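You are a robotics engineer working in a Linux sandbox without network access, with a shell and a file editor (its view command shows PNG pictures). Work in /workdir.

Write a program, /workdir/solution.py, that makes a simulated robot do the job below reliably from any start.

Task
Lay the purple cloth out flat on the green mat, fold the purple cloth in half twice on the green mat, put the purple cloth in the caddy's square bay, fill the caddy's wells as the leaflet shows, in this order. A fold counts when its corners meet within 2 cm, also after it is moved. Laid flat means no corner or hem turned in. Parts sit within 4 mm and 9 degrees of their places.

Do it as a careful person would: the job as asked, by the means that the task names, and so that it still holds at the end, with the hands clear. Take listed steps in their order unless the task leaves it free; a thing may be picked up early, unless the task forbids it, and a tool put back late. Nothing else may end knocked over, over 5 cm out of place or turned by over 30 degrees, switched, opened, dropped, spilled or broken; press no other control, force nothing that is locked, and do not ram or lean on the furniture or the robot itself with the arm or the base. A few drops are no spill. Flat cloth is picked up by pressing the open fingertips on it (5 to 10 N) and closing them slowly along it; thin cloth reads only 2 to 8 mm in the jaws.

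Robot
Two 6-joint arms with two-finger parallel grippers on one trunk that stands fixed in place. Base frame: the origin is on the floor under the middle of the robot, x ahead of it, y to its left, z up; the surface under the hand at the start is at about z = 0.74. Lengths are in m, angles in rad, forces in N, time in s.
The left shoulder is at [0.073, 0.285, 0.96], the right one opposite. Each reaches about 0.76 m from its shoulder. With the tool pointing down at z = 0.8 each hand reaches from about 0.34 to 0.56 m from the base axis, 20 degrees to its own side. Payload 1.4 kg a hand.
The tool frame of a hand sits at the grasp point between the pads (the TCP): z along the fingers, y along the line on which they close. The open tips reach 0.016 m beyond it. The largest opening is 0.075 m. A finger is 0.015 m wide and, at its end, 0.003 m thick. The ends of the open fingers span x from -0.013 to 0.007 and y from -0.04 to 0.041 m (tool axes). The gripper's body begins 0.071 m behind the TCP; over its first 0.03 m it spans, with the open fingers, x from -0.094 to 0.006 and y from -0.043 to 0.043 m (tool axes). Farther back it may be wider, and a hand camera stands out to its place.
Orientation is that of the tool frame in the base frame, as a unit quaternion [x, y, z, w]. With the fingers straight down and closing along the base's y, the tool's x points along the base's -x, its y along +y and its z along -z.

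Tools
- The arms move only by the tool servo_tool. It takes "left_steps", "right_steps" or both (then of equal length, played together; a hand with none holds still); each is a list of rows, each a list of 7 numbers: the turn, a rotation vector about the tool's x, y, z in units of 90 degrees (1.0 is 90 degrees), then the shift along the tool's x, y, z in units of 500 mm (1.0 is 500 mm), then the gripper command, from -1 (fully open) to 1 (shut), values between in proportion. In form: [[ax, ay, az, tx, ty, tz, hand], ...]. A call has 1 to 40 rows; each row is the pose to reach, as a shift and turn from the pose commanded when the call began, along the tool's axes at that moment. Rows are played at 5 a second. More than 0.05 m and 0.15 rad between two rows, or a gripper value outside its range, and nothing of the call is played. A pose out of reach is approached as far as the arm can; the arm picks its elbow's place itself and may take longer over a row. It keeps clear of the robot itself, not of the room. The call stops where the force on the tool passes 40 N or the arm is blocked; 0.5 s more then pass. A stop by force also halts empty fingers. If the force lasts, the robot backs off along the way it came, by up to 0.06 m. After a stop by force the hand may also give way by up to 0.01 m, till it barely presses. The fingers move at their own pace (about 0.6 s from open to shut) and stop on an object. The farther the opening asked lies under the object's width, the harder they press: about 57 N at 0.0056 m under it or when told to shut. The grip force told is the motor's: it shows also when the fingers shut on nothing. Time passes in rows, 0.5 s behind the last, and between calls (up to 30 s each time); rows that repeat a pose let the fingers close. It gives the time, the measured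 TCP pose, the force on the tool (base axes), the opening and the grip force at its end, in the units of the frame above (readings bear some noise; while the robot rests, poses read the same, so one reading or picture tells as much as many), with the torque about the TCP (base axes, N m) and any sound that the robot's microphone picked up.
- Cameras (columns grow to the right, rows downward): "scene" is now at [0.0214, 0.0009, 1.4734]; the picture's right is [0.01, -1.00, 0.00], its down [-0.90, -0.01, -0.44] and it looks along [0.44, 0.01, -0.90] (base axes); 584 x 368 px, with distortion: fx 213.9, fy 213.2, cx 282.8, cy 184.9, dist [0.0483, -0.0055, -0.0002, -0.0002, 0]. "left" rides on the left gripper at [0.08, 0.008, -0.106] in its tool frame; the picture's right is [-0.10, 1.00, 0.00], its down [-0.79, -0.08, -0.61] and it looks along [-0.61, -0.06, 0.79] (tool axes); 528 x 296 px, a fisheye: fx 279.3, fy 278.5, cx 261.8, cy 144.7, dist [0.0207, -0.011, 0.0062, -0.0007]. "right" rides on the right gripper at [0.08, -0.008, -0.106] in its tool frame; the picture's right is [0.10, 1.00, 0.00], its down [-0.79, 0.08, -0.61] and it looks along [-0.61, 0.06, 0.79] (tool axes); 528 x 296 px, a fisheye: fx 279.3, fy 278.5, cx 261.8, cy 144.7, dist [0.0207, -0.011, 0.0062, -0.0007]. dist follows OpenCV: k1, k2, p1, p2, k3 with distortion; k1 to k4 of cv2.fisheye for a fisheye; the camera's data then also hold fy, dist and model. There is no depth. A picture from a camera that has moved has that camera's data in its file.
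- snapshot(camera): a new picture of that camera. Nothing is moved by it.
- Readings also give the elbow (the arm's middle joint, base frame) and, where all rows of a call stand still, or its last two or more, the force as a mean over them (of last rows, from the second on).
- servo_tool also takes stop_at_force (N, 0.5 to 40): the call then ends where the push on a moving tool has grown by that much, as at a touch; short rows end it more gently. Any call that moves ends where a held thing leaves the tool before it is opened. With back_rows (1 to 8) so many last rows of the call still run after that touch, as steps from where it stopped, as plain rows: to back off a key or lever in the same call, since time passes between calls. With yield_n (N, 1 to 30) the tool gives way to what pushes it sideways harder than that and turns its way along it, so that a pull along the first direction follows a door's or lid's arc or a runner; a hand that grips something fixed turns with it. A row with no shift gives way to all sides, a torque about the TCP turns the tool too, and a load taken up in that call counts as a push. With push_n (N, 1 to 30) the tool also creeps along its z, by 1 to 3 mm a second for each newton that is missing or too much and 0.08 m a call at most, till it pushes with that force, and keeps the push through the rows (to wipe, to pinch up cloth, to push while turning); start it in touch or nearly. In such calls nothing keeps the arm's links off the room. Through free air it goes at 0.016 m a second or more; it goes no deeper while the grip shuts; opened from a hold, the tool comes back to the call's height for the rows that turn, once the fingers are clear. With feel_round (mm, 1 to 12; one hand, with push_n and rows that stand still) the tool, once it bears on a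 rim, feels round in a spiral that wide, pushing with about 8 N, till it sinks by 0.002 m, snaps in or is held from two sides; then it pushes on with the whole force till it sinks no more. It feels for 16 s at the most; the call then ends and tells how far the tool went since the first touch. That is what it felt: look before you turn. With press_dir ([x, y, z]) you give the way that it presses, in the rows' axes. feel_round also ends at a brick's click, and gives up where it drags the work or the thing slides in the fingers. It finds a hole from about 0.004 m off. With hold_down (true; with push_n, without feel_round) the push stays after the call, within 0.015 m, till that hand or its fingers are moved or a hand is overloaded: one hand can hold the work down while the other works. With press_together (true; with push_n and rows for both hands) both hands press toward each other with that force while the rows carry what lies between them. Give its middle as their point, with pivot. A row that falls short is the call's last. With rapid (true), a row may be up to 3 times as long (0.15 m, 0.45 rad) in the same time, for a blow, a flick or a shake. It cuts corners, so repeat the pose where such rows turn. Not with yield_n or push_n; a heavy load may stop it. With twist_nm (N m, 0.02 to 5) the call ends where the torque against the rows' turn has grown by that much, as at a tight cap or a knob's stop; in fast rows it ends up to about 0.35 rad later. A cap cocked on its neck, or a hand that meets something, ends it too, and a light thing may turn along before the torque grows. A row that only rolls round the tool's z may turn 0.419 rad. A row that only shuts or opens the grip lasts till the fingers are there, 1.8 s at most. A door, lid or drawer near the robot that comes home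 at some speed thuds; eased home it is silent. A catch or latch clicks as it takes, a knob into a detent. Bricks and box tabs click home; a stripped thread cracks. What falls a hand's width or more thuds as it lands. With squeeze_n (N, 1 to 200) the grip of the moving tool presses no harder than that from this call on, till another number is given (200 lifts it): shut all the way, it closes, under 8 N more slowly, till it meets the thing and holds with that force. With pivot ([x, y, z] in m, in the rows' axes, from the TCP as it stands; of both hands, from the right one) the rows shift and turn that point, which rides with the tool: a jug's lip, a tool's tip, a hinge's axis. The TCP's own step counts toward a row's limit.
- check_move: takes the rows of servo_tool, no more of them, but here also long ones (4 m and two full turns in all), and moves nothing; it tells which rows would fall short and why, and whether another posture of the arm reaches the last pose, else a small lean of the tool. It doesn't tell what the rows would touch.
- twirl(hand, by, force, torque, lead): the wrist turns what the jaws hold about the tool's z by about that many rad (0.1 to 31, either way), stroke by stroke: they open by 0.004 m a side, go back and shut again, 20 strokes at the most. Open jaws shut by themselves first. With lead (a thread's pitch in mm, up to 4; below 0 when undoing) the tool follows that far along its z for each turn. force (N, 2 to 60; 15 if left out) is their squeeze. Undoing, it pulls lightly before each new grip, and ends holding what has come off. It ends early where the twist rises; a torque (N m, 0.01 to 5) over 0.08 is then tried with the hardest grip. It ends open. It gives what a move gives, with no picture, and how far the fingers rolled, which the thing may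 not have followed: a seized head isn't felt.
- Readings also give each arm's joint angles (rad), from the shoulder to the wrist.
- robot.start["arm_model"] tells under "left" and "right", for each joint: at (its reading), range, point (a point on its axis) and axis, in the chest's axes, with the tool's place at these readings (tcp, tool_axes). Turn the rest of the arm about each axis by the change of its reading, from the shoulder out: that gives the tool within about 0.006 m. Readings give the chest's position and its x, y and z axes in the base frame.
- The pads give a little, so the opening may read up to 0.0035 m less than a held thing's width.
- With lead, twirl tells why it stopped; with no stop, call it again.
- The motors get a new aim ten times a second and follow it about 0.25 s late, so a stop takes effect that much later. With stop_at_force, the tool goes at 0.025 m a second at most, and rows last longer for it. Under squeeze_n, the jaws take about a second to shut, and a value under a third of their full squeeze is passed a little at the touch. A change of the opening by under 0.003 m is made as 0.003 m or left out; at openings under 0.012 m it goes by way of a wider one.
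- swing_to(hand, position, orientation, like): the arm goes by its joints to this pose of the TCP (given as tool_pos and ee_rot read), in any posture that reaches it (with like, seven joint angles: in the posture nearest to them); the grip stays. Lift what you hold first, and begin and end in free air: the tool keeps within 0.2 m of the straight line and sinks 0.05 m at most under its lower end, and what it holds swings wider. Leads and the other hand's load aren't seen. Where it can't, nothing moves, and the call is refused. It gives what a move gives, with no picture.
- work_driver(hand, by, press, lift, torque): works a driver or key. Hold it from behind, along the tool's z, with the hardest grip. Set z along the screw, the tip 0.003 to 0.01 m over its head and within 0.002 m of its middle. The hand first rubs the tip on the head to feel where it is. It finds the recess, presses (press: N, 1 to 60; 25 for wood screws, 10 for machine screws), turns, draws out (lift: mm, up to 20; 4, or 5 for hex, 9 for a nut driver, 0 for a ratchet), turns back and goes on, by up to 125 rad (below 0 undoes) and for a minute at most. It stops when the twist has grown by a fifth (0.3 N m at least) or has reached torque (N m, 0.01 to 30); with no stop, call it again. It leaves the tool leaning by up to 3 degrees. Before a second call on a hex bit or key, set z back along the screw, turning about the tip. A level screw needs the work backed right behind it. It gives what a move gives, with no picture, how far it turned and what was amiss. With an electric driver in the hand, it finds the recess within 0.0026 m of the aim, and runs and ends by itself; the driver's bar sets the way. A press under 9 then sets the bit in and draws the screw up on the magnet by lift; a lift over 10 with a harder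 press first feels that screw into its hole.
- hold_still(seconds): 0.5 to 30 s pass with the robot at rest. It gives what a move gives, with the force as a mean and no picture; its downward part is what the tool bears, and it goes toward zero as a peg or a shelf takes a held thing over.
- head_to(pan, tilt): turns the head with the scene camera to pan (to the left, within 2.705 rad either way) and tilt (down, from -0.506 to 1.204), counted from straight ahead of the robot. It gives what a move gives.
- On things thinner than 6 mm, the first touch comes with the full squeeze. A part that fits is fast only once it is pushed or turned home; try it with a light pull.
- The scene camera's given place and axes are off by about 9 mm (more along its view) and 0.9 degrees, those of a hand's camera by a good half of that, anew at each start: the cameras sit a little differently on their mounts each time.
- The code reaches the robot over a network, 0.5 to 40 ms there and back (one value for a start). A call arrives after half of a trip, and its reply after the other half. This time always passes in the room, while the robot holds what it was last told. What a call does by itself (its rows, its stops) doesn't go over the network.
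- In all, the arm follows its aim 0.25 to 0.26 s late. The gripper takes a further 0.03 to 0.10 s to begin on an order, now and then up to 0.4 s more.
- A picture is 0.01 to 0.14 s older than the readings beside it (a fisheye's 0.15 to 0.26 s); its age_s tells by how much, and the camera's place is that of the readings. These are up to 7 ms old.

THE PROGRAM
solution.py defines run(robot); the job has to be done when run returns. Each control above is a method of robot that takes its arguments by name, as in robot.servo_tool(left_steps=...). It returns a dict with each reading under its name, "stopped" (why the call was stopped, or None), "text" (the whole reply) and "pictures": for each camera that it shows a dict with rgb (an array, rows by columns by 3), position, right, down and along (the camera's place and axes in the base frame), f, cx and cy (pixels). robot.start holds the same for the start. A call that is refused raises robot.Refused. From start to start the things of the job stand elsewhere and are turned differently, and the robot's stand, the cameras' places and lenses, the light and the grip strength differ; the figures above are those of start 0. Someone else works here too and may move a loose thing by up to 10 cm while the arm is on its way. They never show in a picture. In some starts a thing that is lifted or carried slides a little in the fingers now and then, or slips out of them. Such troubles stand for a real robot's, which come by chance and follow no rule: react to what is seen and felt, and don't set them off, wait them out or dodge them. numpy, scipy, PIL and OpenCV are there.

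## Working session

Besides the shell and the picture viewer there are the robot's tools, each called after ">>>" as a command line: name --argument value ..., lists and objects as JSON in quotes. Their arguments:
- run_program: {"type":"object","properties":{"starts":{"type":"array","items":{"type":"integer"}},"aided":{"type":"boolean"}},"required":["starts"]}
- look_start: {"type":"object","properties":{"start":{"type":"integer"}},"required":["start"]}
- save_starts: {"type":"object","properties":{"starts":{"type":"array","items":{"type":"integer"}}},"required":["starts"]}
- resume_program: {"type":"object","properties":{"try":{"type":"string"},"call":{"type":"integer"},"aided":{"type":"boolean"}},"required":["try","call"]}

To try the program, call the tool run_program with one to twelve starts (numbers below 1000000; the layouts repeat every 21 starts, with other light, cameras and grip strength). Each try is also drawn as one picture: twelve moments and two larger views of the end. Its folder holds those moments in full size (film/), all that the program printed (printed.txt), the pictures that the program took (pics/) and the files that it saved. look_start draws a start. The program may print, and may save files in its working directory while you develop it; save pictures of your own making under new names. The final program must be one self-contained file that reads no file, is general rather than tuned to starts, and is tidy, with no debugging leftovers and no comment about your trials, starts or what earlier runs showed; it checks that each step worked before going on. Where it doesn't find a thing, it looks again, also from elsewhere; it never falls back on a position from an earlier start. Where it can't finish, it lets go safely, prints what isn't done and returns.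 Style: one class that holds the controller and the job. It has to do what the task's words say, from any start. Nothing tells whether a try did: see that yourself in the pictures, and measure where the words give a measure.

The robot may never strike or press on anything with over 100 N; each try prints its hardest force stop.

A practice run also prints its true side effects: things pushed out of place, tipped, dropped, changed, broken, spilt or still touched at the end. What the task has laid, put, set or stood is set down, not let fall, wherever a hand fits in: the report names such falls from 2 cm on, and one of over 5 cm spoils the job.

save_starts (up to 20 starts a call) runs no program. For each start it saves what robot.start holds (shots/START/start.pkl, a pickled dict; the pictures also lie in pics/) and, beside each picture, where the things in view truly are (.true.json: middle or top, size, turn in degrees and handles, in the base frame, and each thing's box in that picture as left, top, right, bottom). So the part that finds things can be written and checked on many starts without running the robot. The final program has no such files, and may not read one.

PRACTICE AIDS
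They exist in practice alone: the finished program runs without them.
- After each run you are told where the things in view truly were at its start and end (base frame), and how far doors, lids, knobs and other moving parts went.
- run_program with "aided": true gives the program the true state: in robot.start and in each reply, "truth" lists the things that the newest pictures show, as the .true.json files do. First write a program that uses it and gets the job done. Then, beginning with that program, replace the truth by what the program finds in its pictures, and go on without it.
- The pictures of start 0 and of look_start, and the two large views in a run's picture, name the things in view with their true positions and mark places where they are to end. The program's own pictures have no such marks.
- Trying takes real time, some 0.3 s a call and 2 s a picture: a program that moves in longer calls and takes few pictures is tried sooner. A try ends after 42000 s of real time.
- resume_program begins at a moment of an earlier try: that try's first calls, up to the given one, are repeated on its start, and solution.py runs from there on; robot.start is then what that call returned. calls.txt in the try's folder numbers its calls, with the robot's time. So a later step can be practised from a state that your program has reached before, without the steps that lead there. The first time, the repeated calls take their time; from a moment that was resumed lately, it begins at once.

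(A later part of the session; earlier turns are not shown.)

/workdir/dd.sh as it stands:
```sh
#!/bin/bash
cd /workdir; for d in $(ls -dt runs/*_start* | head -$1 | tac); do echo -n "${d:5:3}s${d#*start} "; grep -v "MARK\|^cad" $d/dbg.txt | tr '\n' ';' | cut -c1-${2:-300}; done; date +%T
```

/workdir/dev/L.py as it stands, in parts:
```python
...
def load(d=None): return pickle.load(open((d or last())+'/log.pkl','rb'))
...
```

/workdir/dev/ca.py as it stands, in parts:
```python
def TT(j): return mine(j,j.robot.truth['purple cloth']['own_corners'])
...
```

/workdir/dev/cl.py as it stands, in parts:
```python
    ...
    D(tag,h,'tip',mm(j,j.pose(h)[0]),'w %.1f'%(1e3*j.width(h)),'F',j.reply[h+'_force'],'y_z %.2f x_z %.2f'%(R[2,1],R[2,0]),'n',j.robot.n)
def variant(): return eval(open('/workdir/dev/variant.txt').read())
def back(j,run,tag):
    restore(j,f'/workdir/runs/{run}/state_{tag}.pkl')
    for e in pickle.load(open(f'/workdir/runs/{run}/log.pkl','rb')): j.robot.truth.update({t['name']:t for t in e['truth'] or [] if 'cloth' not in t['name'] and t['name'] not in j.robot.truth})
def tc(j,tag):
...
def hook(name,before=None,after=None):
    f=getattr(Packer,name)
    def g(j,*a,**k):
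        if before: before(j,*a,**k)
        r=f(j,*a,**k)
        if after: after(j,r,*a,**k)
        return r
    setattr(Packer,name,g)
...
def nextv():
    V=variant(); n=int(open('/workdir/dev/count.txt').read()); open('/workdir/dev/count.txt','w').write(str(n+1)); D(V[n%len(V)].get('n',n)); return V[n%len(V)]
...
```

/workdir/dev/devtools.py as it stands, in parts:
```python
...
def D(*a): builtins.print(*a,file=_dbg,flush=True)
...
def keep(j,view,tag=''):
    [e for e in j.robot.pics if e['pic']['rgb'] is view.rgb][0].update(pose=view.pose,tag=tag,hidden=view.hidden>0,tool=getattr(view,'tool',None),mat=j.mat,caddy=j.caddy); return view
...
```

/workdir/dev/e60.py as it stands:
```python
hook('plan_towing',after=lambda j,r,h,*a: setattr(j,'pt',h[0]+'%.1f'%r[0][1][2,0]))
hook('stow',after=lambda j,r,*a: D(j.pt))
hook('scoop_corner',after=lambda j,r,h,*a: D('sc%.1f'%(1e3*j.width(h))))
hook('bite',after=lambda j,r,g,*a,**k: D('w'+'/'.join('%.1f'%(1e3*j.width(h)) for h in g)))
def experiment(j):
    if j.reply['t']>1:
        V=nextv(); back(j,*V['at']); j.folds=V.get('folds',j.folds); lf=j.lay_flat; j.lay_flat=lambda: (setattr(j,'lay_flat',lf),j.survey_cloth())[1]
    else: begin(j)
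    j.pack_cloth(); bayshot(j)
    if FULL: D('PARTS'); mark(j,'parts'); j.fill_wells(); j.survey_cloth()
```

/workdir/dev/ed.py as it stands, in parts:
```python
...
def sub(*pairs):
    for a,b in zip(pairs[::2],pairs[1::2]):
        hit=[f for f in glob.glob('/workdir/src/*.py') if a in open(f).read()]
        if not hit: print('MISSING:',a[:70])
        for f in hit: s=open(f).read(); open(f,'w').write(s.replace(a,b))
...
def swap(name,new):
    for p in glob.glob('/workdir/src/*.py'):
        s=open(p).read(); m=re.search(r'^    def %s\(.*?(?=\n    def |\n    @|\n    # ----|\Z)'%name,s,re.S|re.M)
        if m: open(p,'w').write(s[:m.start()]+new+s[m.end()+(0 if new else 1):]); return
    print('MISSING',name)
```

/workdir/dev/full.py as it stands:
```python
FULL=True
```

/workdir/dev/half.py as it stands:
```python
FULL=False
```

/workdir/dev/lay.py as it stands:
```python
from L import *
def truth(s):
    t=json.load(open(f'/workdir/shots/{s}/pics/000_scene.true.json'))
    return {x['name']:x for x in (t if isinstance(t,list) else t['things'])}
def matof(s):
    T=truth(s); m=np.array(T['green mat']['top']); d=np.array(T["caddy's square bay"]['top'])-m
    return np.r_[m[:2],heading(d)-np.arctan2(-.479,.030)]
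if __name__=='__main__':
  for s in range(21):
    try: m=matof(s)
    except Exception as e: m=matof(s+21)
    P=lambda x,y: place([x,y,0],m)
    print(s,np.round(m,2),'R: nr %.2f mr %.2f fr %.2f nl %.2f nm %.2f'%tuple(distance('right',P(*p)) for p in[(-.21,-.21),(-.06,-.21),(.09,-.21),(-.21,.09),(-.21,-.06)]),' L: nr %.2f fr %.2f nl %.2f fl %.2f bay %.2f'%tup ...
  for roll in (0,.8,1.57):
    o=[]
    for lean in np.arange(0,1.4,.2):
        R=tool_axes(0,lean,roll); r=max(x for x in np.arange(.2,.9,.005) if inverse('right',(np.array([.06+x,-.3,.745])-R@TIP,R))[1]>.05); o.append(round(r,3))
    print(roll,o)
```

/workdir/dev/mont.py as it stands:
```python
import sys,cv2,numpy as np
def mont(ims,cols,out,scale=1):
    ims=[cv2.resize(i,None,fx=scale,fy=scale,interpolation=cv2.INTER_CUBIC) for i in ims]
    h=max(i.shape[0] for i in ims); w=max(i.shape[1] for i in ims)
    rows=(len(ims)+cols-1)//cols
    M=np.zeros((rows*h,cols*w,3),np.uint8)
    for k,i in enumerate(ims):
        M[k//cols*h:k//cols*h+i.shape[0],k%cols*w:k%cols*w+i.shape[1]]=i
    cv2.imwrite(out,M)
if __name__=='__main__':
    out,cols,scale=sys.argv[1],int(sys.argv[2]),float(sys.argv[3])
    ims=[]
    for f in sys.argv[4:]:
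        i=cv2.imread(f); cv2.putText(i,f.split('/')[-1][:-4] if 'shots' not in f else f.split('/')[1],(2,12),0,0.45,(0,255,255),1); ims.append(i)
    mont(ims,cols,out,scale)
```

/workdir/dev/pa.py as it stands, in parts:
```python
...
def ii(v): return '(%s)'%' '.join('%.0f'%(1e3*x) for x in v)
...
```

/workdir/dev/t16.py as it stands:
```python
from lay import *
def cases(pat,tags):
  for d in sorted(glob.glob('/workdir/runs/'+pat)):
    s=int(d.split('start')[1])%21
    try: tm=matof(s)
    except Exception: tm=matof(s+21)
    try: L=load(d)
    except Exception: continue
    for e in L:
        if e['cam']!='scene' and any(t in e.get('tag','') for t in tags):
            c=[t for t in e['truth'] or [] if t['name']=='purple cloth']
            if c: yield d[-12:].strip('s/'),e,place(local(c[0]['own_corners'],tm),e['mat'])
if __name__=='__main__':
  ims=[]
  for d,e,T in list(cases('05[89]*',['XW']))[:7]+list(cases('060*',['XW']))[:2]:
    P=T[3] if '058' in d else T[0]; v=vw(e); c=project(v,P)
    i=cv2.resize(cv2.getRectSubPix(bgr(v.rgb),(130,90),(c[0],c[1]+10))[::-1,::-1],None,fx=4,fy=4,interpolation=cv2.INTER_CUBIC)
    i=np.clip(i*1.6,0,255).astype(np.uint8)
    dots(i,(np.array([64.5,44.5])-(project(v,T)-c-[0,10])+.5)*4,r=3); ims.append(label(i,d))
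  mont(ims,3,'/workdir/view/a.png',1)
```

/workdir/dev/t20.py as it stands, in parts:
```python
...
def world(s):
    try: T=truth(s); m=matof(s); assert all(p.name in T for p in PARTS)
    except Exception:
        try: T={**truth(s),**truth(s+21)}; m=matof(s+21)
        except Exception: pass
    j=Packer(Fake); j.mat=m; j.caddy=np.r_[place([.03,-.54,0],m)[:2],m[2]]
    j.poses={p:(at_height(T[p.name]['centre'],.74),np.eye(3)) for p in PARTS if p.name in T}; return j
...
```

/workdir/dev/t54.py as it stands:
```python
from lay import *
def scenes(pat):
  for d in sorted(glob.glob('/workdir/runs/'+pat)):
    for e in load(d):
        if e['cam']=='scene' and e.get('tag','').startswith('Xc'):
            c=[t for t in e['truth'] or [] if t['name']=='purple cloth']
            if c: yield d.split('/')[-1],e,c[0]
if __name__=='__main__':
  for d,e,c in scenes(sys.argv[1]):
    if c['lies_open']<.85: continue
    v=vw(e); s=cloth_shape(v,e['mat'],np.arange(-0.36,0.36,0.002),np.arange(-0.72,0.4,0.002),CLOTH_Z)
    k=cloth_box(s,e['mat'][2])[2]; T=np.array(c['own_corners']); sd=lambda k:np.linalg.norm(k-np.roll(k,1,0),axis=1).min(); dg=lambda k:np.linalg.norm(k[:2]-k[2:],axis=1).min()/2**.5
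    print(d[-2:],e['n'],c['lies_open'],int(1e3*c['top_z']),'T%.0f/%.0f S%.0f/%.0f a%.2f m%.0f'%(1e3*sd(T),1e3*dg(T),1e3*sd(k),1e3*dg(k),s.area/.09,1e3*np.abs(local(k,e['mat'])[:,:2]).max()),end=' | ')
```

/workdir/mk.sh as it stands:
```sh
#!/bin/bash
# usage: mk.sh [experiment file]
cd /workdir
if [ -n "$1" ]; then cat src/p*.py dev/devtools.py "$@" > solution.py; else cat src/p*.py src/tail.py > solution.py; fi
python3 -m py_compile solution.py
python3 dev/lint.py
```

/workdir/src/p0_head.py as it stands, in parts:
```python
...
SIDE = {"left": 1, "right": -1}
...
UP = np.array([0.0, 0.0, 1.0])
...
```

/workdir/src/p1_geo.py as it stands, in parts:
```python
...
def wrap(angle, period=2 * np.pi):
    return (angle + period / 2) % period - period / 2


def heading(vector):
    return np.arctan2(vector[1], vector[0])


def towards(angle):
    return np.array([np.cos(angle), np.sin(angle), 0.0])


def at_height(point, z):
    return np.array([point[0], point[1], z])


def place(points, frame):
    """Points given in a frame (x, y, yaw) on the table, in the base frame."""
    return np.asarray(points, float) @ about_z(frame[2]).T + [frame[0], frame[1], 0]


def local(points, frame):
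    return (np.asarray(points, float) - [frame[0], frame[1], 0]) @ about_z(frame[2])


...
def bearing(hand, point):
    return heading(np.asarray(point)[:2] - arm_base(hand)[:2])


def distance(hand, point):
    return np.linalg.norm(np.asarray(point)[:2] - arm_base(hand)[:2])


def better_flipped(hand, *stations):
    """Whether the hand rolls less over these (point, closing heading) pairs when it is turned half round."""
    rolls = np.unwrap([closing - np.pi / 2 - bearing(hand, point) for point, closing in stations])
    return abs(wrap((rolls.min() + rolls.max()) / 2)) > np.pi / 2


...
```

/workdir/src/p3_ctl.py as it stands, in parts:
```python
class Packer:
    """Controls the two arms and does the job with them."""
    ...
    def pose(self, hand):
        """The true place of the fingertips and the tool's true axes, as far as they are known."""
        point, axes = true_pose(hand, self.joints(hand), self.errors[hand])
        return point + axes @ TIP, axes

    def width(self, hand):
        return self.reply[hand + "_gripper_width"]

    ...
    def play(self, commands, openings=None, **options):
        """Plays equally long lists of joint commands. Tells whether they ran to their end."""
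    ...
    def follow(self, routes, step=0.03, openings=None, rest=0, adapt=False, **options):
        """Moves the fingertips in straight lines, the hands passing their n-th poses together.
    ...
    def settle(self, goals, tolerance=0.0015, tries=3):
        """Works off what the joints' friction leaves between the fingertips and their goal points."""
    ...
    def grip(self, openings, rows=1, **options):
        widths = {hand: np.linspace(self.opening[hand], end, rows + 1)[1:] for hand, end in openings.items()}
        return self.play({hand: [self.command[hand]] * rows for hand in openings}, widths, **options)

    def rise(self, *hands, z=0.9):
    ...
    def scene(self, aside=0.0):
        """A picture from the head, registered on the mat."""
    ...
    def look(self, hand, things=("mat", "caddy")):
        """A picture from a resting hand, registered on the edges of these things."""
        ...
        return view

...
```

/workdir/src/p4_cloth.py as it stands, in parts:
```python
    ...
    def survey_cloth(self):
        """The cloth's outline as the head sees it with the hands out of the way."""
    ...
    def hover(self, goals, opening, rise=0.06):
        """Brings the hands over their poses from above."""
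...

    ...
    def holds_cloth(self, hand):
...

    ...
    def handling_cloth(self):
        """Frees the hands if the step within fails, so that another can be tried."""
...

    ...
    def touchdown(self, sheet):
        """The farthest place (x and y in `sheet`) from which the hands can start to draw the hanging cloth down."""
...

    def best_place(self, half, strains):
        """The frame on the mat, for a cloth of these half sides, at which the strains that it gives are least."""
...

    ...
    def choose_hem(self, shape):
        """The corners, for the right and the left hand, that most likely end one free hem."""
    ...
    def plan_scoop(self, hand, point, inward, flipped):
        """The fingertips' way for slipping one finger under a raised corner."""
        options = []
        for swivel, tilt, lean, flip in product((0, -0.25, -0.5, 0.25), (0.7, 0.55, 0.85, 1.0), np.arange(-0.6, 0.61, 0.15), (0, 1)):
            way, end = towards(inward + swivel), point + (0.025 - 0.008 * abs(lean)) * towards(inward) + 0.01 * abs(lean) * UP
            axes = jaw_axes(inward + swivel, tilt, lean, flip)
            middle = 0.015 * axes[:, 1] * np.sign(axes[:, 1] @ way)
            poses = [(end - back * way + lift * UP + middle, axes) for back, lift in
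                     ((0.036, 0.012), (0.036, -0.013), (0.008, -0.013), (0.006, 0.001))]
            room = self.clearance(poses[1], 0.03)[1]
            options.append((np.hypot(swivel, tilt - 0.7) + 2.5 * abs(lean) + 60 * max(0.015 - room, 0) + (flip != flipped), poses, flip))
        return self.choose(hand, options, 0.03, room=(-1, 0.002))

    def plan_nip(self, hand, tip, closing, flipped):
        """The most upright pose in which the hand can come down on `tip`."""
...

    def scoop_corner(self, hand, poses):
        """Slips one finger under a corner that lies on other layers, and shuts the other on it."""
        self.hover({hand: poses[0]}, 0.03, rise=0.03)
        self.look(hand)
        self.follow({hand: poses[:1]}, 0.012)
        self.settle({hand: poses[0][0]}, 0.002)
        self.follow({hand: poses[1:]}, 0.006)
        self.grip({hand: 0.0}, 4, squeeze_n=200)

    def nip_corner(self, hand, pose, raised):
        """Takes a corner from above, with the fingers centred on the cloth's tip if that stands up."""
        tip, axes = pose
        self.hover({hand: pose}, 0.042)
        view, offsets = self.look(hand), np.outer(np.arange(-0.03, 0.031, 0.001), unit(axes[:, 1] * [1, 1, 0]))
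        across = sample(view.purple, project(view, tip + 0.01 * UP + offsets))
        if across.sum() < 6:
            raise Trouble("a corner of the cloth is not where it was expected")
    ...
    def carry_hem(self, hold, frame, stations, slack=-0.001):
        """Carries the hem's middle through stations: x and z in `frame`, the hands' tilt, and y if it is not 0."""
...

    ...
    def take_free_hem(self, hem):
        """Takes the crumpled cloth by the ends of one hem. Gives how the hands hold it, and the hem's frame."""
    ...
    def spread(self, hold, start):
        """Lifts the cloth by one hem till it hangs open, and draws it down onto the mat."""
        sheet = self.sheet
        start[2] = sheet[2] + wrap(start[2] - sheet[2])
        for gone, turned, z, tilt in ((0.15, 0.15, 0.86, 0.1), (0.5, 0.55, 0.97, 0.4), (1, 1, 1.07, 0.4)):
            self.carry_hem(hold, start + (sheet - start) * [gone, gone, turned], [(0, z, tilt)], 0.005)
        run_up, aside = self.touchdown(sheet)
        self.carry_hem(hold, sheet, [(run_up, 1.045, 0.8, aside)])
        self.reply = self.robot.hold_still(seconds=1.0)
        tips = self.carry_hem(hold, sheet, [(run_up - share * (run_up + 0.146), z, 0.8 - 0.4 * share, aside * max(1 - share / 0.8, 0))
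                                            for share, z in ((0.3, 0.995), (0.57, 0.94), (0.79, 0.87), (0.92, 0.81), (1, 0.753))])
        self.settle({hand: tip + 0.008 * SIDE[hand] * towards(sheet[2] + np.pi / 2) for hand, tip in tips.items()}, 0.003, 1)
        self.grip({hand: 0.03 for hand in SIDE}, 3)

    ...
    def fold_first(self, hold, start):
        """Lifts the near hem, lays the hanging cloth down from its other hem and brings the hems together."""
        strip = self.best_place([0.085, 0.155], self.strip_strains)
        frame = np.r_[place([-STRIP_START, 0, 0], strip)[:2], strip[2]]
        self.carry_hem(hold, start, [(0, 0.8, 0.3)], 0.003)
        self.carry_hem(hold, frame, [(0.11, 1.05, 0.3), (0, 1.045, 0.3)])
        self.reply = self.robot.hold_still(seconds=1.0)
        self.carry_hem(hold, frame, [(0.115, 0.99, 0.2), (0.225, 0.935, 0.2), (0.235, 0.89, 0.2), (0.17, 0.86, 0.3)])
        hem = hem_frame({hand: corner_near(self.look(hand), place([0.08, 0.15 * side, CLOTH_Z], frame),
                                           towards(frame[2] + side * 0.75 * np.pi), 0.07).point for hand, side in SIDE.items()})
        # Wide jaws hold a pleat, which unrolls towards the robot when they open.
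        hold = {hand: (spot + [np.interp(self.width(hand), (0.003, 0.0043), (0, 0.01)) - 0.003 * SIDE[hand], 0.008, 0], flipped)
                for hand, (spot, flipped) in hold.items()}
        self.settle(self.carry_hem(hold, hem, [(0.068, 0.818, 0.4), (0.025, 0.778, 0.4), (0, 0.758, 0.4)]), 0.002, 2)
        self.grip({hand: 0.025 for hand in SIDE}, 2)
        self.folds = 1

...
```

```bash
cd /workdir && ./dd.sh 12 420; cat dev/t73.py | head -30; cat dev/ed.py; grep -n "def hem_spot" -A8 src/*.py; grep -n "def jaw_axes" -A12 src/*.py;  grep -n "def better_flipped" -A10 src/*.py; grep -n "def clearance" -A25 src/p3z_world.py
```

```text
156s94 sc2.5;@79 open 1.0 s292;w4.0/4.0;@112 A-22/11 B-4/7;w4.5;EXC TypeError('only length-1 arrays can be converted to Python scalars') ['experiment:2156', 'pack_cloth:1674', 'fold_second:1591', '_t1:2145'];
156s101 sc3.2;@79 open 0.99 s290;w3.8/3.8;@114 A-4/11 B-1/5;w8.8;EXC TypeError('only length-1 arrays can be converted to Python scalars') ['experiment:2156', 'pack_cloth:1674', 'fold_second:1591', '_t1:2145'];
156s104 sc3.0;@75 open 1.0 s297;w4.1/4.1;@107 A1/13 B1/9;w4.1;EXC TypeError('only length-1 arrays can be converted to Python scalars') ['experiment:2156', 'pack_cloth:1674', 'fold_second:1591', '_t1:2145'];
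156s100 sc2.3;@78 open 0.99 s292;w3.9/4.1;@110 A-9/13 B-7/5;w8.5;EXC TypeError('only length-1 arrays can be converted to Python scalars') ['experiment:2156', 'pack_cloth:1674', 'fold_second:1591', '_t1:2145'];
156s99 sc2.4;@76 open 0.98 s290;w4.1/4.1;@109 A1/7 B-3/1;w4.4;EXC TypeError('only length-1 arrays can be converted to Python scalars') ['experiment:2156', 'pack_cloth:1674', 'fold_second:1591', '_t1:2145'];
156s95 sc2.9;@76 open 1.0 s294;w4.0/4.2;@106 A-4/9 B-3/5;w3.2;EXC TypeError('only length-1 arrays can be converted to Python scalars') ['experiment:2156', 'pack_cloth:1674', 'fold_second:1591', '_t1:2145'];
156s86 sc2.9;@76 open 1.0 s296;w3.2/4.0;@109 A-3/14 B-4/8;w6.2;EXC TypeError('only length-1 arrays can be converted to Python scalars') ['experiment:2156', 'pack_cloth:1674', 'fold_second:1591', '_t1:2145'];
156s103 sc2.6;!74  r:meet the robot's ;!75  r:meet the robot's ;@81 open 0.77 s165 NOTFLAT;@121 open 0.79 s144 NOTFLAT;the left hand has no pose with enough room;@129 open 0.79 s144 NOTFLAT;the left hand has no pose with enough room;@137 open 0.79 s144 NOTFLAT;the left hand has no pose with enough room;@145 open 0.79 s144 NOTFLAT;!153  l:meet the robot's ;!154  l:meet the robot's ;!155  l:meet the robot's ;the left hand miss
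156s102 sc4.3;sc0.0;@119 open 0.94 s231 NOTFLAT;w3.2/4.1;@144 open 0.94 s259 NOTFLAT;w5.1/4.1;@169 open 0.92 s248 NOTFLAT;a corner of the cloth is not where it was expected;@180 open 0.92 s248 NOTFLAT;a corner of the cloth is not where it was expected;@191 open 0.92 s248 NOTFLAT;a corner of the cloth is not where it was expected;EXC Trouble('the cloth could not be laid flat') ['experiment:2156', 'pack_cloth:1664', 'lay_flat:
156s93 sc2.8;@78 open 0.98 s279 NOTFLAT;w3.7;@95 open 0.99 s287;w3.4;@114 open 0.95 s271 NOTFLAT;w4.0/4.7;@143 open 1.0 s283 NOTFLAT;w3.7;@159 open 0.99 s290;w3.7/4.3;@187 open 1.0 s281 NOTFLAT;w4.7;@205 open 0.99 s287 NOTFLAT;w3.7/4.0;@235 open 1.0 s282;w4.7;@252 open 0.99 s287;w6.5;@271 open 0.96 s284 NOTFLAT;w4.0/5.0;@305 A0/12 B5/6;w6.8;EXC TypeError('only length-1 arrays can be converted to Python scalars') ['experimen
156s90 !52 3l held thing left too;sc6.4;a corner of the cloth is not where it was expected;sc0.0;@151 open 0.7 s89 NOTFLAT;sc4.6;@186 open 0.75 s105 NOTFLAT;@225 open 0.76 s125 NOTFLAT;sc2.9;@261 open 0.74 s127 NOTFLAT;EXC Trouble('the cloth could not be laid flat') ['experiment:2156', 'pack_cloth:1664', 'lay_flat:1660'];
156s85 sc6.3;sc2.7;sc0.0;!146 3r held thing left too;the cloth slipped out of the fingers;sc0.0;!197  l:the arm can't tak;sc0.0;!264  r:meet the other ar;!265  r:meet the other ar;!268  r:meet the other ar;!269  r:meet the other ar;!270  r:meet the other ar;sc0.0;!319 3r held thing left too;the cloth slipped out of the fingers;EXC Trouble('the cloth could not be laid flat') ['experiment:2156', 'pack_cloth:1664', 'lay_flat:1
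20:50:35
from t54 import *
ims=[]; want=sys.argv[2].split(',')
for d,e,c in scenes(sys.argv[1]):
    k='%s@%d'%(d.split('start')[1],e['n']); s=int(d.split('start')[1])%21
    if k in want or want==['all'] or e['tag'] in want:
        try: tm=matof(s)
        except Exception: tm=matof(s+21)
        v=vw(e); st=np.arange(.28,-.3,-.003); sy=np.arange(.26,-.42,-.003); p=project(v,grid(e['mat'],st,sy,CLOTH_Z)).astype(np.float32)
        i=np.clip(cv2.remap(bgr(v.rgb),p[...,0],p[...,1],cv2.INTER_CUBIC)*1.3,0,255).astype(np.uint8)
        for n,q in zip('ABCD',local(c['own_corners'],tm)): u=(int((.26-q[1])/.003),int((.28-q[0])/.003)); cv2.circle(i,u,2,(0,255,255)); cv2.putText(i,n,(u[0]+3,u[1]-3),0,.35,(0,255,255))
        ims.append(label(i,k))
mont(ims,int(sys.argv[3]),'/workdir/view/a.png',float(sys.argv[4]) if len(sys.argv)>4 else 1)
import glob
def sub(*pairs):
    for a,b in zip(pairs[::2],pairs[1::2]):
        hit=[f for f in glob.glob('/workdir/src/*.py') if a in open(f).read()]
        if not hit: print('MISSING:',a[:70])
        for f in hit: s=open(f).read(); open(f,'w').write(s.replace(a,b))
def cut(a,z,b):
    hit=[f for f in glob.glob('/workdir/src/*.py') if a in open(f).read()]
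    assert len(hit)==1,(a,hit); s=open(hit[0]).read(); i=s.index(a); k=s.index(z,i+1) if z else len(s)
    open(hit[0],'w').write(s[:i]+b+s[k:])
import re
def swap(name,new):
    for p in glob.glob('/workdir/src/*.py'):
        s=open(p).read(); m=re.search(r'^    def %s\(.*?(?=\n    def |\n    @|\n    # ----|\Z)'%name,s,re.S|re.M)
        if m: open(p,'w').write(s[:m.start()]+new+s[m.end()+(0 if new else 1):]); return
    print('MISSING',name)
src/p1_geo.py:60:def hem_spot(hand, offset, facing):
src/p1_geo.py-61-    """The spot that lies at `offset` from a hem's corner, as seen from the hem's middle (x into the cloth)."""
src/p1_geo.py-62-    x, y, _ = offset @ about_z(facing)
src/p1_geo.py-63-    return np.array([x, y + SIDE[hand] * CLOTH_SIDE / 2, 0])
src/p1_geo.py-64-
src/p1_geo.py-65-
src/p1_geo.py-66-def towing_track(start, trailing, end, oversteer):
src/p1_geo.py-67-    """Stations (x, y, heading of the tail) for towing the folded cloth down the y axis so that it arrives straight."""
src/p1_geo.py-68-    head, track = at_height(start, 0), []
src/p1_geo.py:83:def jaw_axes(closing, tilt=0.0, lean=0.0, flipped=False):
src/p1_geo.py-84-    """Fingers down and closing along the heading `closing`, their tips tilted that way and leaning across it."""
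src/p1_geo.py-85-    return about_z(closing - np.pi / 2) @ about_x(tilt) @ about_y(-lean) @ about_z(np.pi * flipped) @ DOWN
src/p1_geo.py-86-
src/p1_geo.py-87-
src/p1_geo.py-88-def holding_pose(foot, height, facing, lean):
src/p1_geo.py-89-    """The fingertips' pose with the pads round an upright part, this high over its foot."""
src/p1_geo.py-90-    axes = tool_axes(facing, lean)
src/p1_geo.py-91-    return foot + height * UP + axes @ [0.003, 0, 0.01], axes
src/p1_geo.py-92-
src/p1_geo.py-93-
src/p1_geo.py-94-def between(start, end, share):
src/p1_geo.py-95-    return (start[0] + share * (end[0] - start[0]),
src/p1_geo.py:123:def better_flipped(hand, *stations):
src/p1_geo.py-124-    """Whether the hand rolls less over these (point, closing heading) pairs when it is turned half round."""
src/p1_geo.py-125-    rolls = np.unwrap([closing - np.pi / 2 - bearing(hand, point) for point, closing in stations])
src/p1_geo.py-126-    return abs(wrap((rolls.min() + rolls.max()) / 2)) > np.pi / 2
src/p1_geo.py-127-
src/p1_geo.py-128-
src/p1_geo.py-129-def forward(hand, q):
src/p1_geo.py-130-    """The TCP's place and axes, and a point and the direction of each joint's axis."""
src/p1_geo.py-131-    side, base = SIDE[hand], arm_base(hand)
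src/p1_geo.py-132-    axes = about_z(-side * q[0])
src/p1_geo.py-133-    point = base + axes @ [0.02, 0, 0]
88:    def clearance(self, pose, opening, moved=()):
89-        """How far the fingers, and how far the rest of the hand, stay from the things on the table.
90-
91-        `moved` gives the pose of a part that is between the fingers.
92-        """
93-        gaps, moved = [], dict(moved)
94-        for points, fingers in zip(hand_points(round(opening, 3)), (True, False)):
95-            points = pose[0] + points @ pose[1].T
96-            inside = local(points, self.caddy)
97-            top = [CADDY_HALF[0], BAY_MIDDLE[1] - BAY_HALF, BLOCK_Z] if fingers else [*CADDY_HALF, WALL_Z]
98-            gap = [gap_to_box(inside, [*-CADDY_HALF, 0], top), points[:, 2] - TABLE_Z + fingers,
99-                   gap_to_box(inside - np.outer(inside[:, 2] - TABLE_Z, [0.35, 0, 0]), *LEAFLET_ROOM)]
100-            gap += [gap_to_part(points, part, pose) for part, pose in {**self.poses, **moved}.items() if not (fingers and part in moved)]
101-            gaps.append(np.min(gap))
102-        return gaps
```

```bash
cd /workdir && cat > dev/t74.py <<'E'
import sys,glob,pickle,os
OFFLINE=True
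exec(''.join(open(f).read() for f in sorted(glob.glob('/workdir/src/p*.py'))))
seen={}
for d in sorted(glob.glob('/workdir/runs/1[3-9]*_start*')):
    s=int(d.split('start')[1])%21
    f=sorted(glob.glob(d+'/state_4*.pkl'))
    if f: seen[s]=f[0]
for s in sorted(seen):
    S=pickle.load(open(seen[s],'rb')); j=Packer.__new__(Packer); j.mat=S['mat']
    sh=j.best_place([.15,.15],j.sheet_strains); c=place([[-.15,-.15,0],[-.15,.15,0],[.15,.15,0],[.15,-.15,0]],sh)
    print(s,'mat %.2f %.2f %.2f'%tuple(j.mat),'sheet %.0f %.0f'%tuple(1e3*local(at_height(sh,0),j.mat)[:2]),'%.1f'%(sh[2]-j.mat[2]),'run %.0f %.0f'%tuple(1e3*j.touchdown(sh)),'A %.2f %.2f B %.2f %.2f'%(*c[0,:2],*c[1,:2]),'dist A%.2f B%.2f C%.2f D%.2f'%(distance('right',c[0]),distance('left',c[1]),distance('left',c[2]),distance('right',c[3])))
E
python3 dev/t74.py
```

```text
0 mat 0.38 0.19 0.22 sheet 33 -33 0.0 run 200 0 A 0.31 -0.02 B 0.24 0.28 dist A0.38 B0.19 C0.48 D0.65
1 mat 0.44 0.08 0.09 sheet 22 -0 0.0 run 210 0 A 0.32 -0.08 B 0.29 0.22 dist A0.34 B0.25 C0.54 D0.61
2 mat 0.54 0.30 0.03 sheet -55 -55 0.0 run 205 0 A 0.34 0.09 B 0.33 0.39 dist A0.48 B0.29 C0.58 D0.70
3 mat 0.62 0.33 -0.10 sheet -55 -55 0.0 run 170 -40 A 0.40 0.14 B 0.43 0.44 dist A0.56 B0.40 C0.68 D0.76
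4 mat 0.60 0.34 -0.24 sheet -55 -55 0.0 run 200 0 A 0.35 0.19 B 0.42 0.48 dist A0.57 B0.40 C0.66 D0.72
5 mat 0.48 0.34 0.22 sheet -55 -55 0.0 run 190 -20 A 0.32 0.10 B 0.26 0.39 dist A0.48 B0.22 C0.51 D0.72
6 mat 0.47 0.08 -0.05 sheet 0 0 0.0 run 220 0 A 0.31 -0.06 B 0.32 0.24 dist A0.34 B0.27 C0.57 D0.59
7 mat 0.43 0.38 0.25 sheet -44 -55 0.0 run 185 -20 A 0.30 0.13 B 0.22 0.43 dist A0.49 B0.20 C0.49 D0.73
8 mat 0.49 0.40 -0.04 sheet -55 -55 0.0 run 205 0 A 0.27 0.21 B 0.29 0.51 dist A0.55 B0.31 C0.56 D0.71
9 mat 0.35 0.36 0.55 sheet 11 -11 -0.3 run 195 -40 A 0.26 0.18 B 0.18 0.47 dist A0.51 B0.21 C0.48 D0.73
10 mat 0.54 0.36 -0.05 sheet -55 -55 0.0 run 200 -20 A 0.33 0.17 B 0.34 0.47 dist A0.54 B0.33 C0.60 D0.73
11 mat 0.55 0.07 0.11 sheet -11 -0 0.0 run 215 0 A 0.41 -0.10 B 0.38 0.20 dist A0.41 B0.33 C0.62 D0.69
12 mat 0.48 0.08 -0.01 sheet 0 0 0.0 run 220 0 A 0.33 -0.07 B 0.33 0.23 dist A0.35 B0.28 C0.58 D0.61
13 mat 0.48 0.06 0.13 sheet -0 -0 0.0 run 220 0 A 0.35 -0.11 B 0.32 0.19 dist A0.35 B0.28 C0.56 D0.63
14 mat 0.55 0.35 0.03 sheet -55 -55 0.0 run 190 -40 A 0.35 0.14 B 0.34 0.44 dist A0.52 B0.31 C0.60 D0.74
15 mat 0.60 0.35 -0.12 sheet -55 -55 0.0 run 190 -40 A 0.37 0.17 B 0.41 0.47 dist A0.56 B0.38 C0.66 D0.75
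16 mat 0.51 0.12 0.12 sheet -0 -0 0.0 run 220 0 A 0.38 -0.05 B 0.35 0.25 dist A0.41 B0.29 C0.58 D0.68
17 mat 0.59 0.39 -0.11 sheet -55 -55 0.0 run 170 -40 A 0.36 0.21 B 0.40 0.51 dist A0.59 B0.39 C0.66 D0.76
18 mat 0.45 0.12 0.07 sheet 11 -0 0.0 run 220 0 A 0.32 -0.04 B 0.30 0.26 dist A0.37 B0.24 C0.54 D0.62
19 mat 0.35 0.34 0.61 sheet 11 -11 -0.3 run 185 -20 A 0.27 0.15 B 0.18 0.43 dist A0.49 B0.18 C0.46 D0.73
20 mat 0.51 0.10 0.19 sheet -0 -0 0.0 run 220 0 A 0.39 -0.07 B 0.33 0.22 dist A0.40 B0.28 C0.57 D0.68
```

```bash
cd /workdir && ls runs/156_start103 runs/156_start103/film | head -50; python3 dev/t73.py '156_start103' all 6 0.9
```

```text
runs/156_start103:
calls.txt
dbg.txt
film
film.png
lag.npy
log.pkl
pics
printed.txt
solution.py
state_121.pkl
state_129.pkl
state_137.pkl
state_145.pkl
state_162.pkl
state_42.pkl
state_81.pkl
state_end.pkl

runs/156_start103/film:
00_0s.png
01_16s.png
02_42s.png
03_62s.png
04_79s.png
05_108s.png
06_137s.png
07_168s.png
08_215s.png
09_249s.png
10_286s.png
11_334s.png
```

```bash
cd /workdir && python3 -c "
import cv2,numpy as np
a=cv2.imread('view/a.png'); b=cv2.imread('runs/156_start103/film/05_108s.png'); print(a.shape,b.shape)
b=cv2.resize(b,None,fx=480/b.shape[0],fy=480/b.shape[0]); a=a[:,:b.shape[1]]
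if a.shape[1]<b.shape[1]: a=np.pad(a,((0,0),(0,b.shape[1]-a.shape[1]),(0,0)))
cv2.imwrite('view/b.png',np.vstack([a,b]))"
```

```text
(350, 1224, 3) (400, 640, 3)
```

View /workdir/view/b.png

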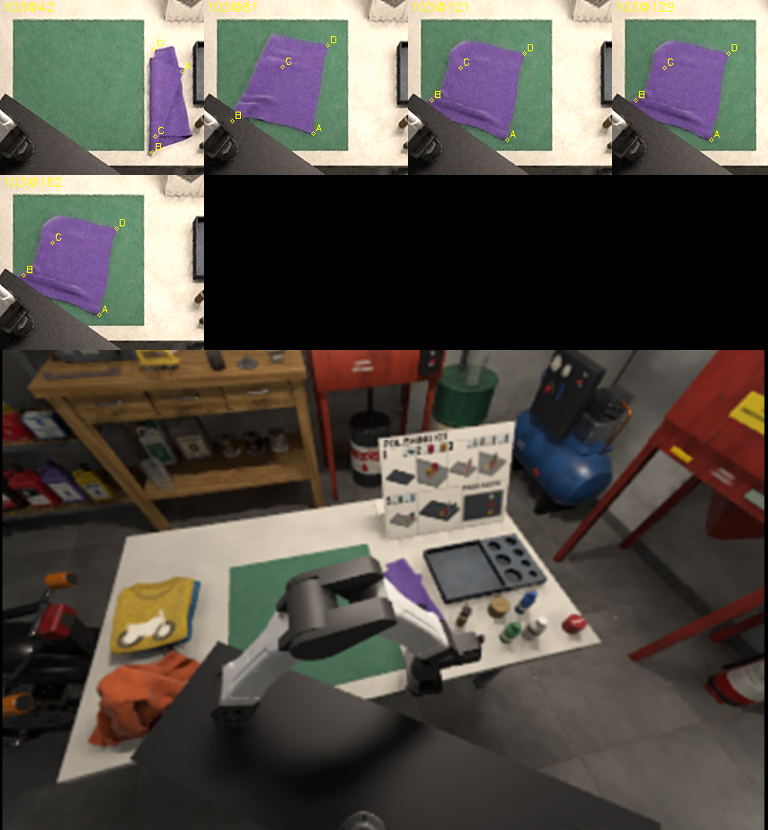

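```bash
cd /workdir && cat > /tmp/e.py <<'E'
import sys; sys.path.insert(0,'/workdir/dev')
from ed import *
sub("((0.036, 0.012), (0.036, -0.013), (0.008, -0.013), (0.006, 0.001))]","((0.036, 0.012), (0.036, -0.01), (0.008, -0.01), (0.006, 0.001))]")
swap('scoop_corner','''    def scoop_corner(self, hand, poses):
        """Slips one finger under a corner that lies on other layers, higher or lower till the jaws hold that layer alone."""
        self.hover({hand: poses[0]}, 0.03, rise=0.03)
        self.look(hand)
        lift = 0
        for _ in range(3):
            self.follow({hand: poses[:1]}, 0.012)
            self.settle({hand: poses[0][0]}, 0.002)
            self.follow({hand: [(tip + lift * UP, axes) for tip, axes in poses[1:]]}, 0.006)
            self.grip({hand: 0.0}, 4, squeeze_n=200)
            if self.holds_cloth(hand) and self.width(hand) < 0.004:
                return
            lift += 0.005 if self.holds_cloth(hand) else -0.004
            self.grip({hand: 0.03}, 3)
        self.follow({hand: poses[:1]}, 0.012)
''')
E
python3 /tmp/e.py
cat > dev/e61.py <<'E'
def _ch(j,r,hold,frame,st,*a):
    if who2()!='spread': return
    keep(j,j.scene(),'H'); T=local(TT(j),j.sheet)-[0,0,.741]
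    D(*[n+ii(p) for n,p in zip('ABCD',T)],*[h[0]+ii(local(j.pose(h)[0],j.sheet)-[0,0,.741]) for h in SIDE])
def who2(): return [f.name for f in traceback.extract_stack() if f.name in('spread','fold_first')][-1]
hook('carry_hem',after=_ch)
_g=Packer.grip
def g2(j,o,*a,**k):
    r=_g(j,o,*a,**k)
    if traceback.extract_stack()[-2].name in('scoop_corner','nip_corner') and 0 in o.values(): D(traceback.extract_stack()[-2].name[:2]+'%.1f'%(1e3*j.width(list(o)[0])))
    return r
Packer.grip=g2
def experiment(j):
    V=nextv(); back(j,*V['at'])
    s=j.survey_cloth()
    with j.handling_cloth(): j.spread(*j.take_free_hem(j.choose_hem(s)))
    j.survey_cloth()
E
./mk.sh dev/cl.py dev/pa.py dev/ca.py dev/half.py dev/e61.py; ls runs/156_start{103,85,90,102}/state_4*; echo "[dict(at=('156_start103',42)),dict(at=('156_start85',42))]" > dev/variant.txt; echo 0 > dev/count.txt
```

```text
runs/156_start102/state_42.pkl
runs/156_start103/state_42.pkl
runs/156_start85/state_43.pkl
runs/156_start90/state_42.pkl
```

>>> resume_program --try "156_start103" --call 42 --aided true

```text
start 103: the program ran to its end; ended at 171 s after 48 calls; force stops 0; side effects: none; picture: runs/157_start103/film.png
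truly, at the start (base frame, m): purple cloth middle [0.477, 0.059, 0.749], its own corners [[0.584, 0.065, 0.762], [0.306, -0.009, 0.766], [0.357, 0.016, 0.748], [0.594, 0.184, 0.743]], 43% lying open; green mat top [0.352, 0.326, 0.741], turned -55.0 degrees; caddy's square bay top [0.651, -0.049, 0.745], turned -55.0 degrees; wax tin middle [0.549, -0.165, 0.76], turned -64.0 degrees; chrome paste tin middle [0.569, -0.356, 0.76], turned 127.0 degrees; alloy polish bottle middle [0.506, -0.255, 0.782], turned -2.0 degrees; touch-up paint bottle middle [0.423, -0.13, 0.77], turned 67.0 degrees; visor spray bottle middle [0.578, -0.227, 0.785], turned 84.0 degrees; saddle soap bottle middle [0.474, -0.201, 0.78], turned 53.0 degrees; spoke brush middle [0.474, -0.079, 0.777], turned 132.0 degrees
truly, at the end (base frame, m):
```

```bash
cd /workdir && cat $(ls -dt runs/*_start* | head -1)/dbg.txt
```

```text
0
ni2.9
sc2.6
A(126 -291 130) B(-137 -163 154) C(-90 -175 91) D(166 -258 3) l(-120 -160 121) r(121 -281 125)
A(74 -231 224) B(-67 -35 271) C(-184 -71 49) D(9 -268 4) l(-48 -29 237) r(71 -222 222)
A(6 -123 329) B(3 119 363) C(3 -10 100) D(-40 -107 52) l(19 114 329) r(9 -114 329)
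A(192 -161 289) B(180 110 327) C(215 -15 89) D(194 -110 11) l(211 108 301) r(196 -151 292)
!35  r:meet the robot's 
A(-121 -139 29) B(-113 143 50) C(26 -16 3) D(151 -79 3) l(-120 131 17) r(-123 -129 25)
!37  r:meet the robot's 
@43 open 0.7 s138 NOTFLAT
MARK end 43 t 166
```

```bash
cd /workdir && cat dev/t70.py; python3 dev/t70.py 157_start103 H 2 1.0
```

```text
from t16 import *
ims=[]
for pat in sys.argv[1].split(','):
  for d,e,T in list(cases(pat,sys.argv[2].split(','))):
    i=np.clip(bgr(e['pic']['rgb'])*1.3,0,255).astype(np.uint8).copy(); v=vw(e)
    cv2.drawContours(i,cv2.findContours(e['hidden'].astype(np.uint8),cv2.RETR_LIST,1)[0],-1,(0,0,255),1)
    for n,p in zip('ABCD',project(v,T)): cv2.circle(i,tuple(np.clip(p,-99,999).astype(int).tolist()),3,(0,255,255))
    ims.append(label(i,d[-12:]+' '+e['tag'][:8]+e['tag'][-5:]))
mont(ims,int(sys.argv[3]),'/workdir/view/a.png',float(sys.argv[4]))Traceback (most recent call last):
  File "/workdir/dev/t70.py", line 9, in <module>
    mont(ims,int(sys.argv[3]),'/workdir/view/a.png',float(sys.argv[4]))
    ~~~~^^^^^^^^^^^^^^^^^^^^^^^^^^^^^^^^^^^^^^^^^^^^^^^^^^^^^^^^^^^^^^^
  File "/workdir/dev/mont.py", line 4, in mont
    h=max(i.shape[0] for i in ims); w=max(i.shape[1] for i in ims)
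ValueError: max() iterable argument is empty
```

View /workdir/view/a.png

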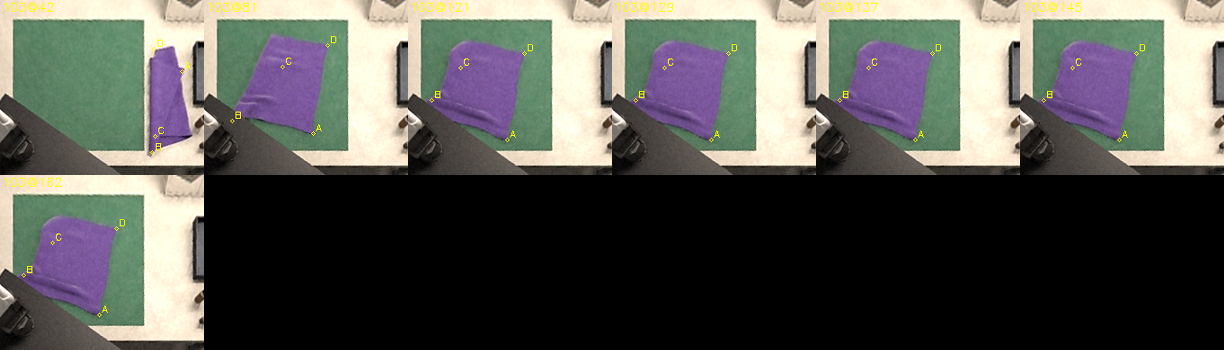

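```bash
cd /workdir && cat > dev/t75.py <<'E'
import sys,glob,pickle,cv2,numpy as np
from mont import *
ims=[]
for pat in sys.argv[1].split(','):
  for d in sorted(glob.glob('/workdir/runs/'+pat)):
    for e in pickle.load(open(d+'/log.pkl','rb')):
        if any(e.get('tag','').startswith(t) for t in sys.argv[2].split(',')):
            i=np.clip(e['pic']['rgb'][...,::-1]*1.3,0,255).astype(np.uint8).copy()
            if len(sys.argv)>5: x0,y0,x1,y1=map(int,sys.argv[5].split(',')); i=i[y0:y1,x0:x1].copy()
            cv2.putText(i,d.split('start')[1]+' '+e['tag'][:8]+' %d'%e['n'],(2,10),0,.35,(0,255,255)); ims.append(i)
mont(ims,int(sys.argv[3]),'/workdir/view/a.png',float(sys.argv[4]))
E
python3 dev/t75.py 157_start103 H 3 1.5 150,60,430,300
```

```text
(no output)
```

View /workdir/view/a.png

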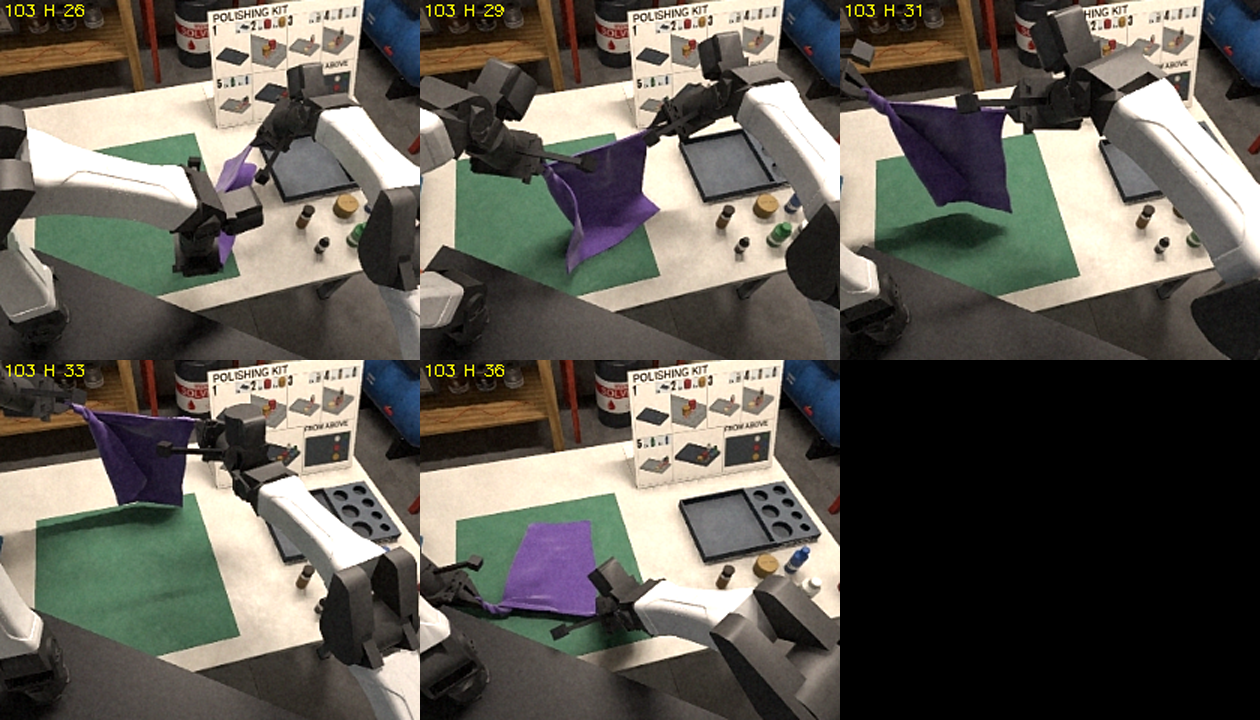

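```bash
cd /workdir && cat dev/t72.py; cat dev/t54.py | head -30
```

```text
from t20 import *
for s in range(21):
    j=world(s)
    try: C=np.array(truth(s)['purple cloth']['own_corners'])
    except Exception: C=np.array(truth(s+21)['purple cloth']['own_corners'])
    j.sheet=j.best_place([.15,.15],j.sheet_strains); f=heading(C[1]-C[0])-np.pi/2; h='right'
    fl=better_flipped(h,(C[0],f+.5),(place([-.13,-.14,0],j.sheet),j.sheet[2]))
    try:
        P,flip=j.plan_scoop(h,at_height(C[0],.763),f+.5,fl); R=P[0][1]; y=R[:,1]*np.sign(R[:,1]@towards(f+.5))
        print(s,int(fl),flip,'d%.2f sw%.2f tilt%.2f lean%.2f'%(distance(h,C[0]),wrap(heading(y)-f-.5),np.arcsin(y[2]),np.arcsin(R[:,2]@towards(heading(y)-np.pi/2))),end=' | ')
    except Trouble: print(s,'nip',end=' | ')
from lay import *
def scenes(pat):
  for d in sorted(glob.glob('/workdir/runs/'+pat)):
    for e in load(d):
        if e['cam']=='scene' and e.get('tag','').startswith('Xc'):
            c=[t for t in e['truth'] or [] if t['name']=='purple cloth']
            if c: yield d.split('/')[-1],e,c[0]
if __name__=='__main__':
  for d,e,c in scenes(sys.argv[1]):
    if c['lies_open']<.85: continue
    v=vw(e); s=cloth_shape(v,e['mat'],np.arange(-0.36,0.36,0.002),np.arange(-0.72,0.4,0.002),CLOTH_Z)
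    k=cloth_box(s,e['mat'][2])[2]; T=np.array(c['own_corners']); sd=lambda k:np.linalg.norm(k-np.roll(k,1,0),axis=1).min(); dg=lambda k:np.linalg.norm(k[:2]-k[2:],axis=1).min()/2**.5
    print(d[-2:],e['n'],c['lies_open'],int(1e3*c['top_z']),'T%.0f/%.0f S%.0f/%.0f a%.2f m%.0f'%(1e3*sd(T),1e3*dg(T),1e3*sd(k),1e3*dg(k),s.area/.09,1e3*np.abs(local(k,e['mat'])[:,:2]).max()),end=' | ')
```

```bash
cd /workdir && cat > dev/t76.py <<'E'
from t20 import *
for s in range(21):
    j=world(s)
    try: C=np.array(truth(s)['purple cloth']['own_corners'])
    except Exception: C=np.array(truth(s+21)['purple cloth']['own_corners'])
    j.sheet=j.best_place([.15,.15],j.sheet_strains); f=heading(C[1]-C[0])-np.pi/2; out=[]
    for h,c,cl,inw in(('left',C[1],.2,-1.2),('right',C[0],.5,.7)):
        st=(c,f+cl),(place([-.13,.14*SIDE[h],0],j.sheet),j.sheet[2])
        raw=[st[0][1]-np.pi/2-bearing(h,c)]; raw.append(raw[0]+wrap(st[1][1]-st[0][1])-wrap(bearing(h,st[1][0])-bearing(h,c)))
        fl=better_flipped(h,*st)
        P,flip=j.plan_nip(h,at_height(c+.012*towards(f+inw),.747),f+cl,fl) if h=='left' else j.plan_scoop(h,at_height(c,.763),f+.5,fl)
        m=np.mean(raw); raw=np.array(raw)-m+wrap(m+np.pi*flip)
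        out.append('%s%d%d %.1f>%.1f'%(h[0],fl,flip,*raw))
    print(s,*out,end=' | ')
E
cd dev && python3 t76.py
```

```text
0 l00 1.3>-1.1 r00 0.0>-2.2 | 1 l00 1.2>-1.1 r00 0.2>-2.1 | 2 l00 0.6>-1.8 r00 -0.3>-2.5 | 3 l00 0.3>-2.0 r00 -0.4>-2.6 | 4 l00 0.1>-2.2 r11 2.5>0.3 | 5 l00 0.9>-1.6 r00 -0.1>-2.3 | 6 l00 1.0>-1.3 r00 0.0>-2.3 | 7 l00 0.9>-1.9 r00 -0.2>-2.4 | 8 l00 0.4>-2.3 r11 2.6>0.4 | 9 l11 4.5>1.2 r00 0.0>-2.3 | 10 l00 0.4>-2.1 r00 -0.4>-2.6 | 11 l00 1.0>-1.2 r00 0.2>-2.0 | 12 l00 1.0>-1.3 r00 0.1>-2.3 | 13 l00 1.1>-1.1 r00 0.2>-2.0 | 14 l00 0.5>-1.9 r00 -0.3>-2.5 | 15 l00 0.3>-2.1 r00 -0.5>-2.6 | 16 l00 1.0>-1.2 r00 0.1>-2.1 | 17 l00 0.2>-2.2 r11 2.6>0.4 | 18 l00 1.1>-1.3 r00 0.1>-2.3 | 19 l00 1.4>-1.7 r00 0.2>-2.2 | 20 l00 1.1>-1.1 r00 0.2>-2.0 | 
```

```bash
cd /workdir && cat > /tmp/e.py <<'E'
import sys; sys.path.insert(0,'/workdir/dev')
from ed import *
sub("""    rolls = np.unwrap([closing - np.pi / 2 - bearing(hand, point) for point, closing in stations])
""","""    rolls = np.unwrap([(closing - np.pi / 2, -bearing(hand, point)) for point, closing in stations], axis=0).sum(1)
""",
"""        return self.play({hand: [self.command[hand]] * rows for hand in openings}, widths, **options)
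""","""        return (self.play({hand: [self.command[hand]] * rows for hand in openings}, widths, **options)
                or self.play({hand: [self.command[hand]] for hand in openings}, openings, **options))
""",
"""        tips = self.carry_hem(hold, sheet, [(run_up - share * (run_up + 0.146), z, 0.8 - 0.4 * share, aside * max(1 - share / 0.8, 0))
""","""        righting = np.interp(place([-0.15, -0.15, 0], sheet)[0], (0.26, 0.3), (0.6, 0.4))
        tips = self.carry_hem(hold, sheet, [(run_up - share * (run_up + 0.146), z, 0.8 - righting * share, aside * max(1 - share / 0.8, 0))
""",
"(0.003, 0.0043), (0, 0.01)) - 0.003 * SIDE[hand]","(0.003, 0.0043), (0.002, 0.013)) - 0.003 * SIDE[hand]")
E
python3 /tmp/e.py; grep -n "self.grip(" src/p5_parts.py
python3 - <<'E'
s=open('/workdir/dev/e60.py').read()
s=s.replace("hook('scoop_corner',after=lambda j,r,h,*a: D('sc%.1f'%(1e3*j.width(h))))\n","""_g=Packer.grip
def g2(j,o,*a,**k):
    r=_g(j,o,*a,**k); n=traceback.extract_stack()[-2].name
    if n in('scoop_corner','nip_corner') and 0 in o.values(): D(n[0]+'%.1f'%(1e3*j.width(list(o)[0])))
    return r
Packer.grip=g2
""")
open('/workdir/dev/e60.py','w').write(s)
E
./mk.sh dev/cl.py dev/pa.py dev/ca.py dev/full.py dev/e60.py
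```

```text
85:        self.grip({hand: 0.0}, squeeze_n=200)
87:            self.grip({hand: opening})
171:        self.grip({"right": self.width("right") + 0.01})
NO ATTR pt 2158
```

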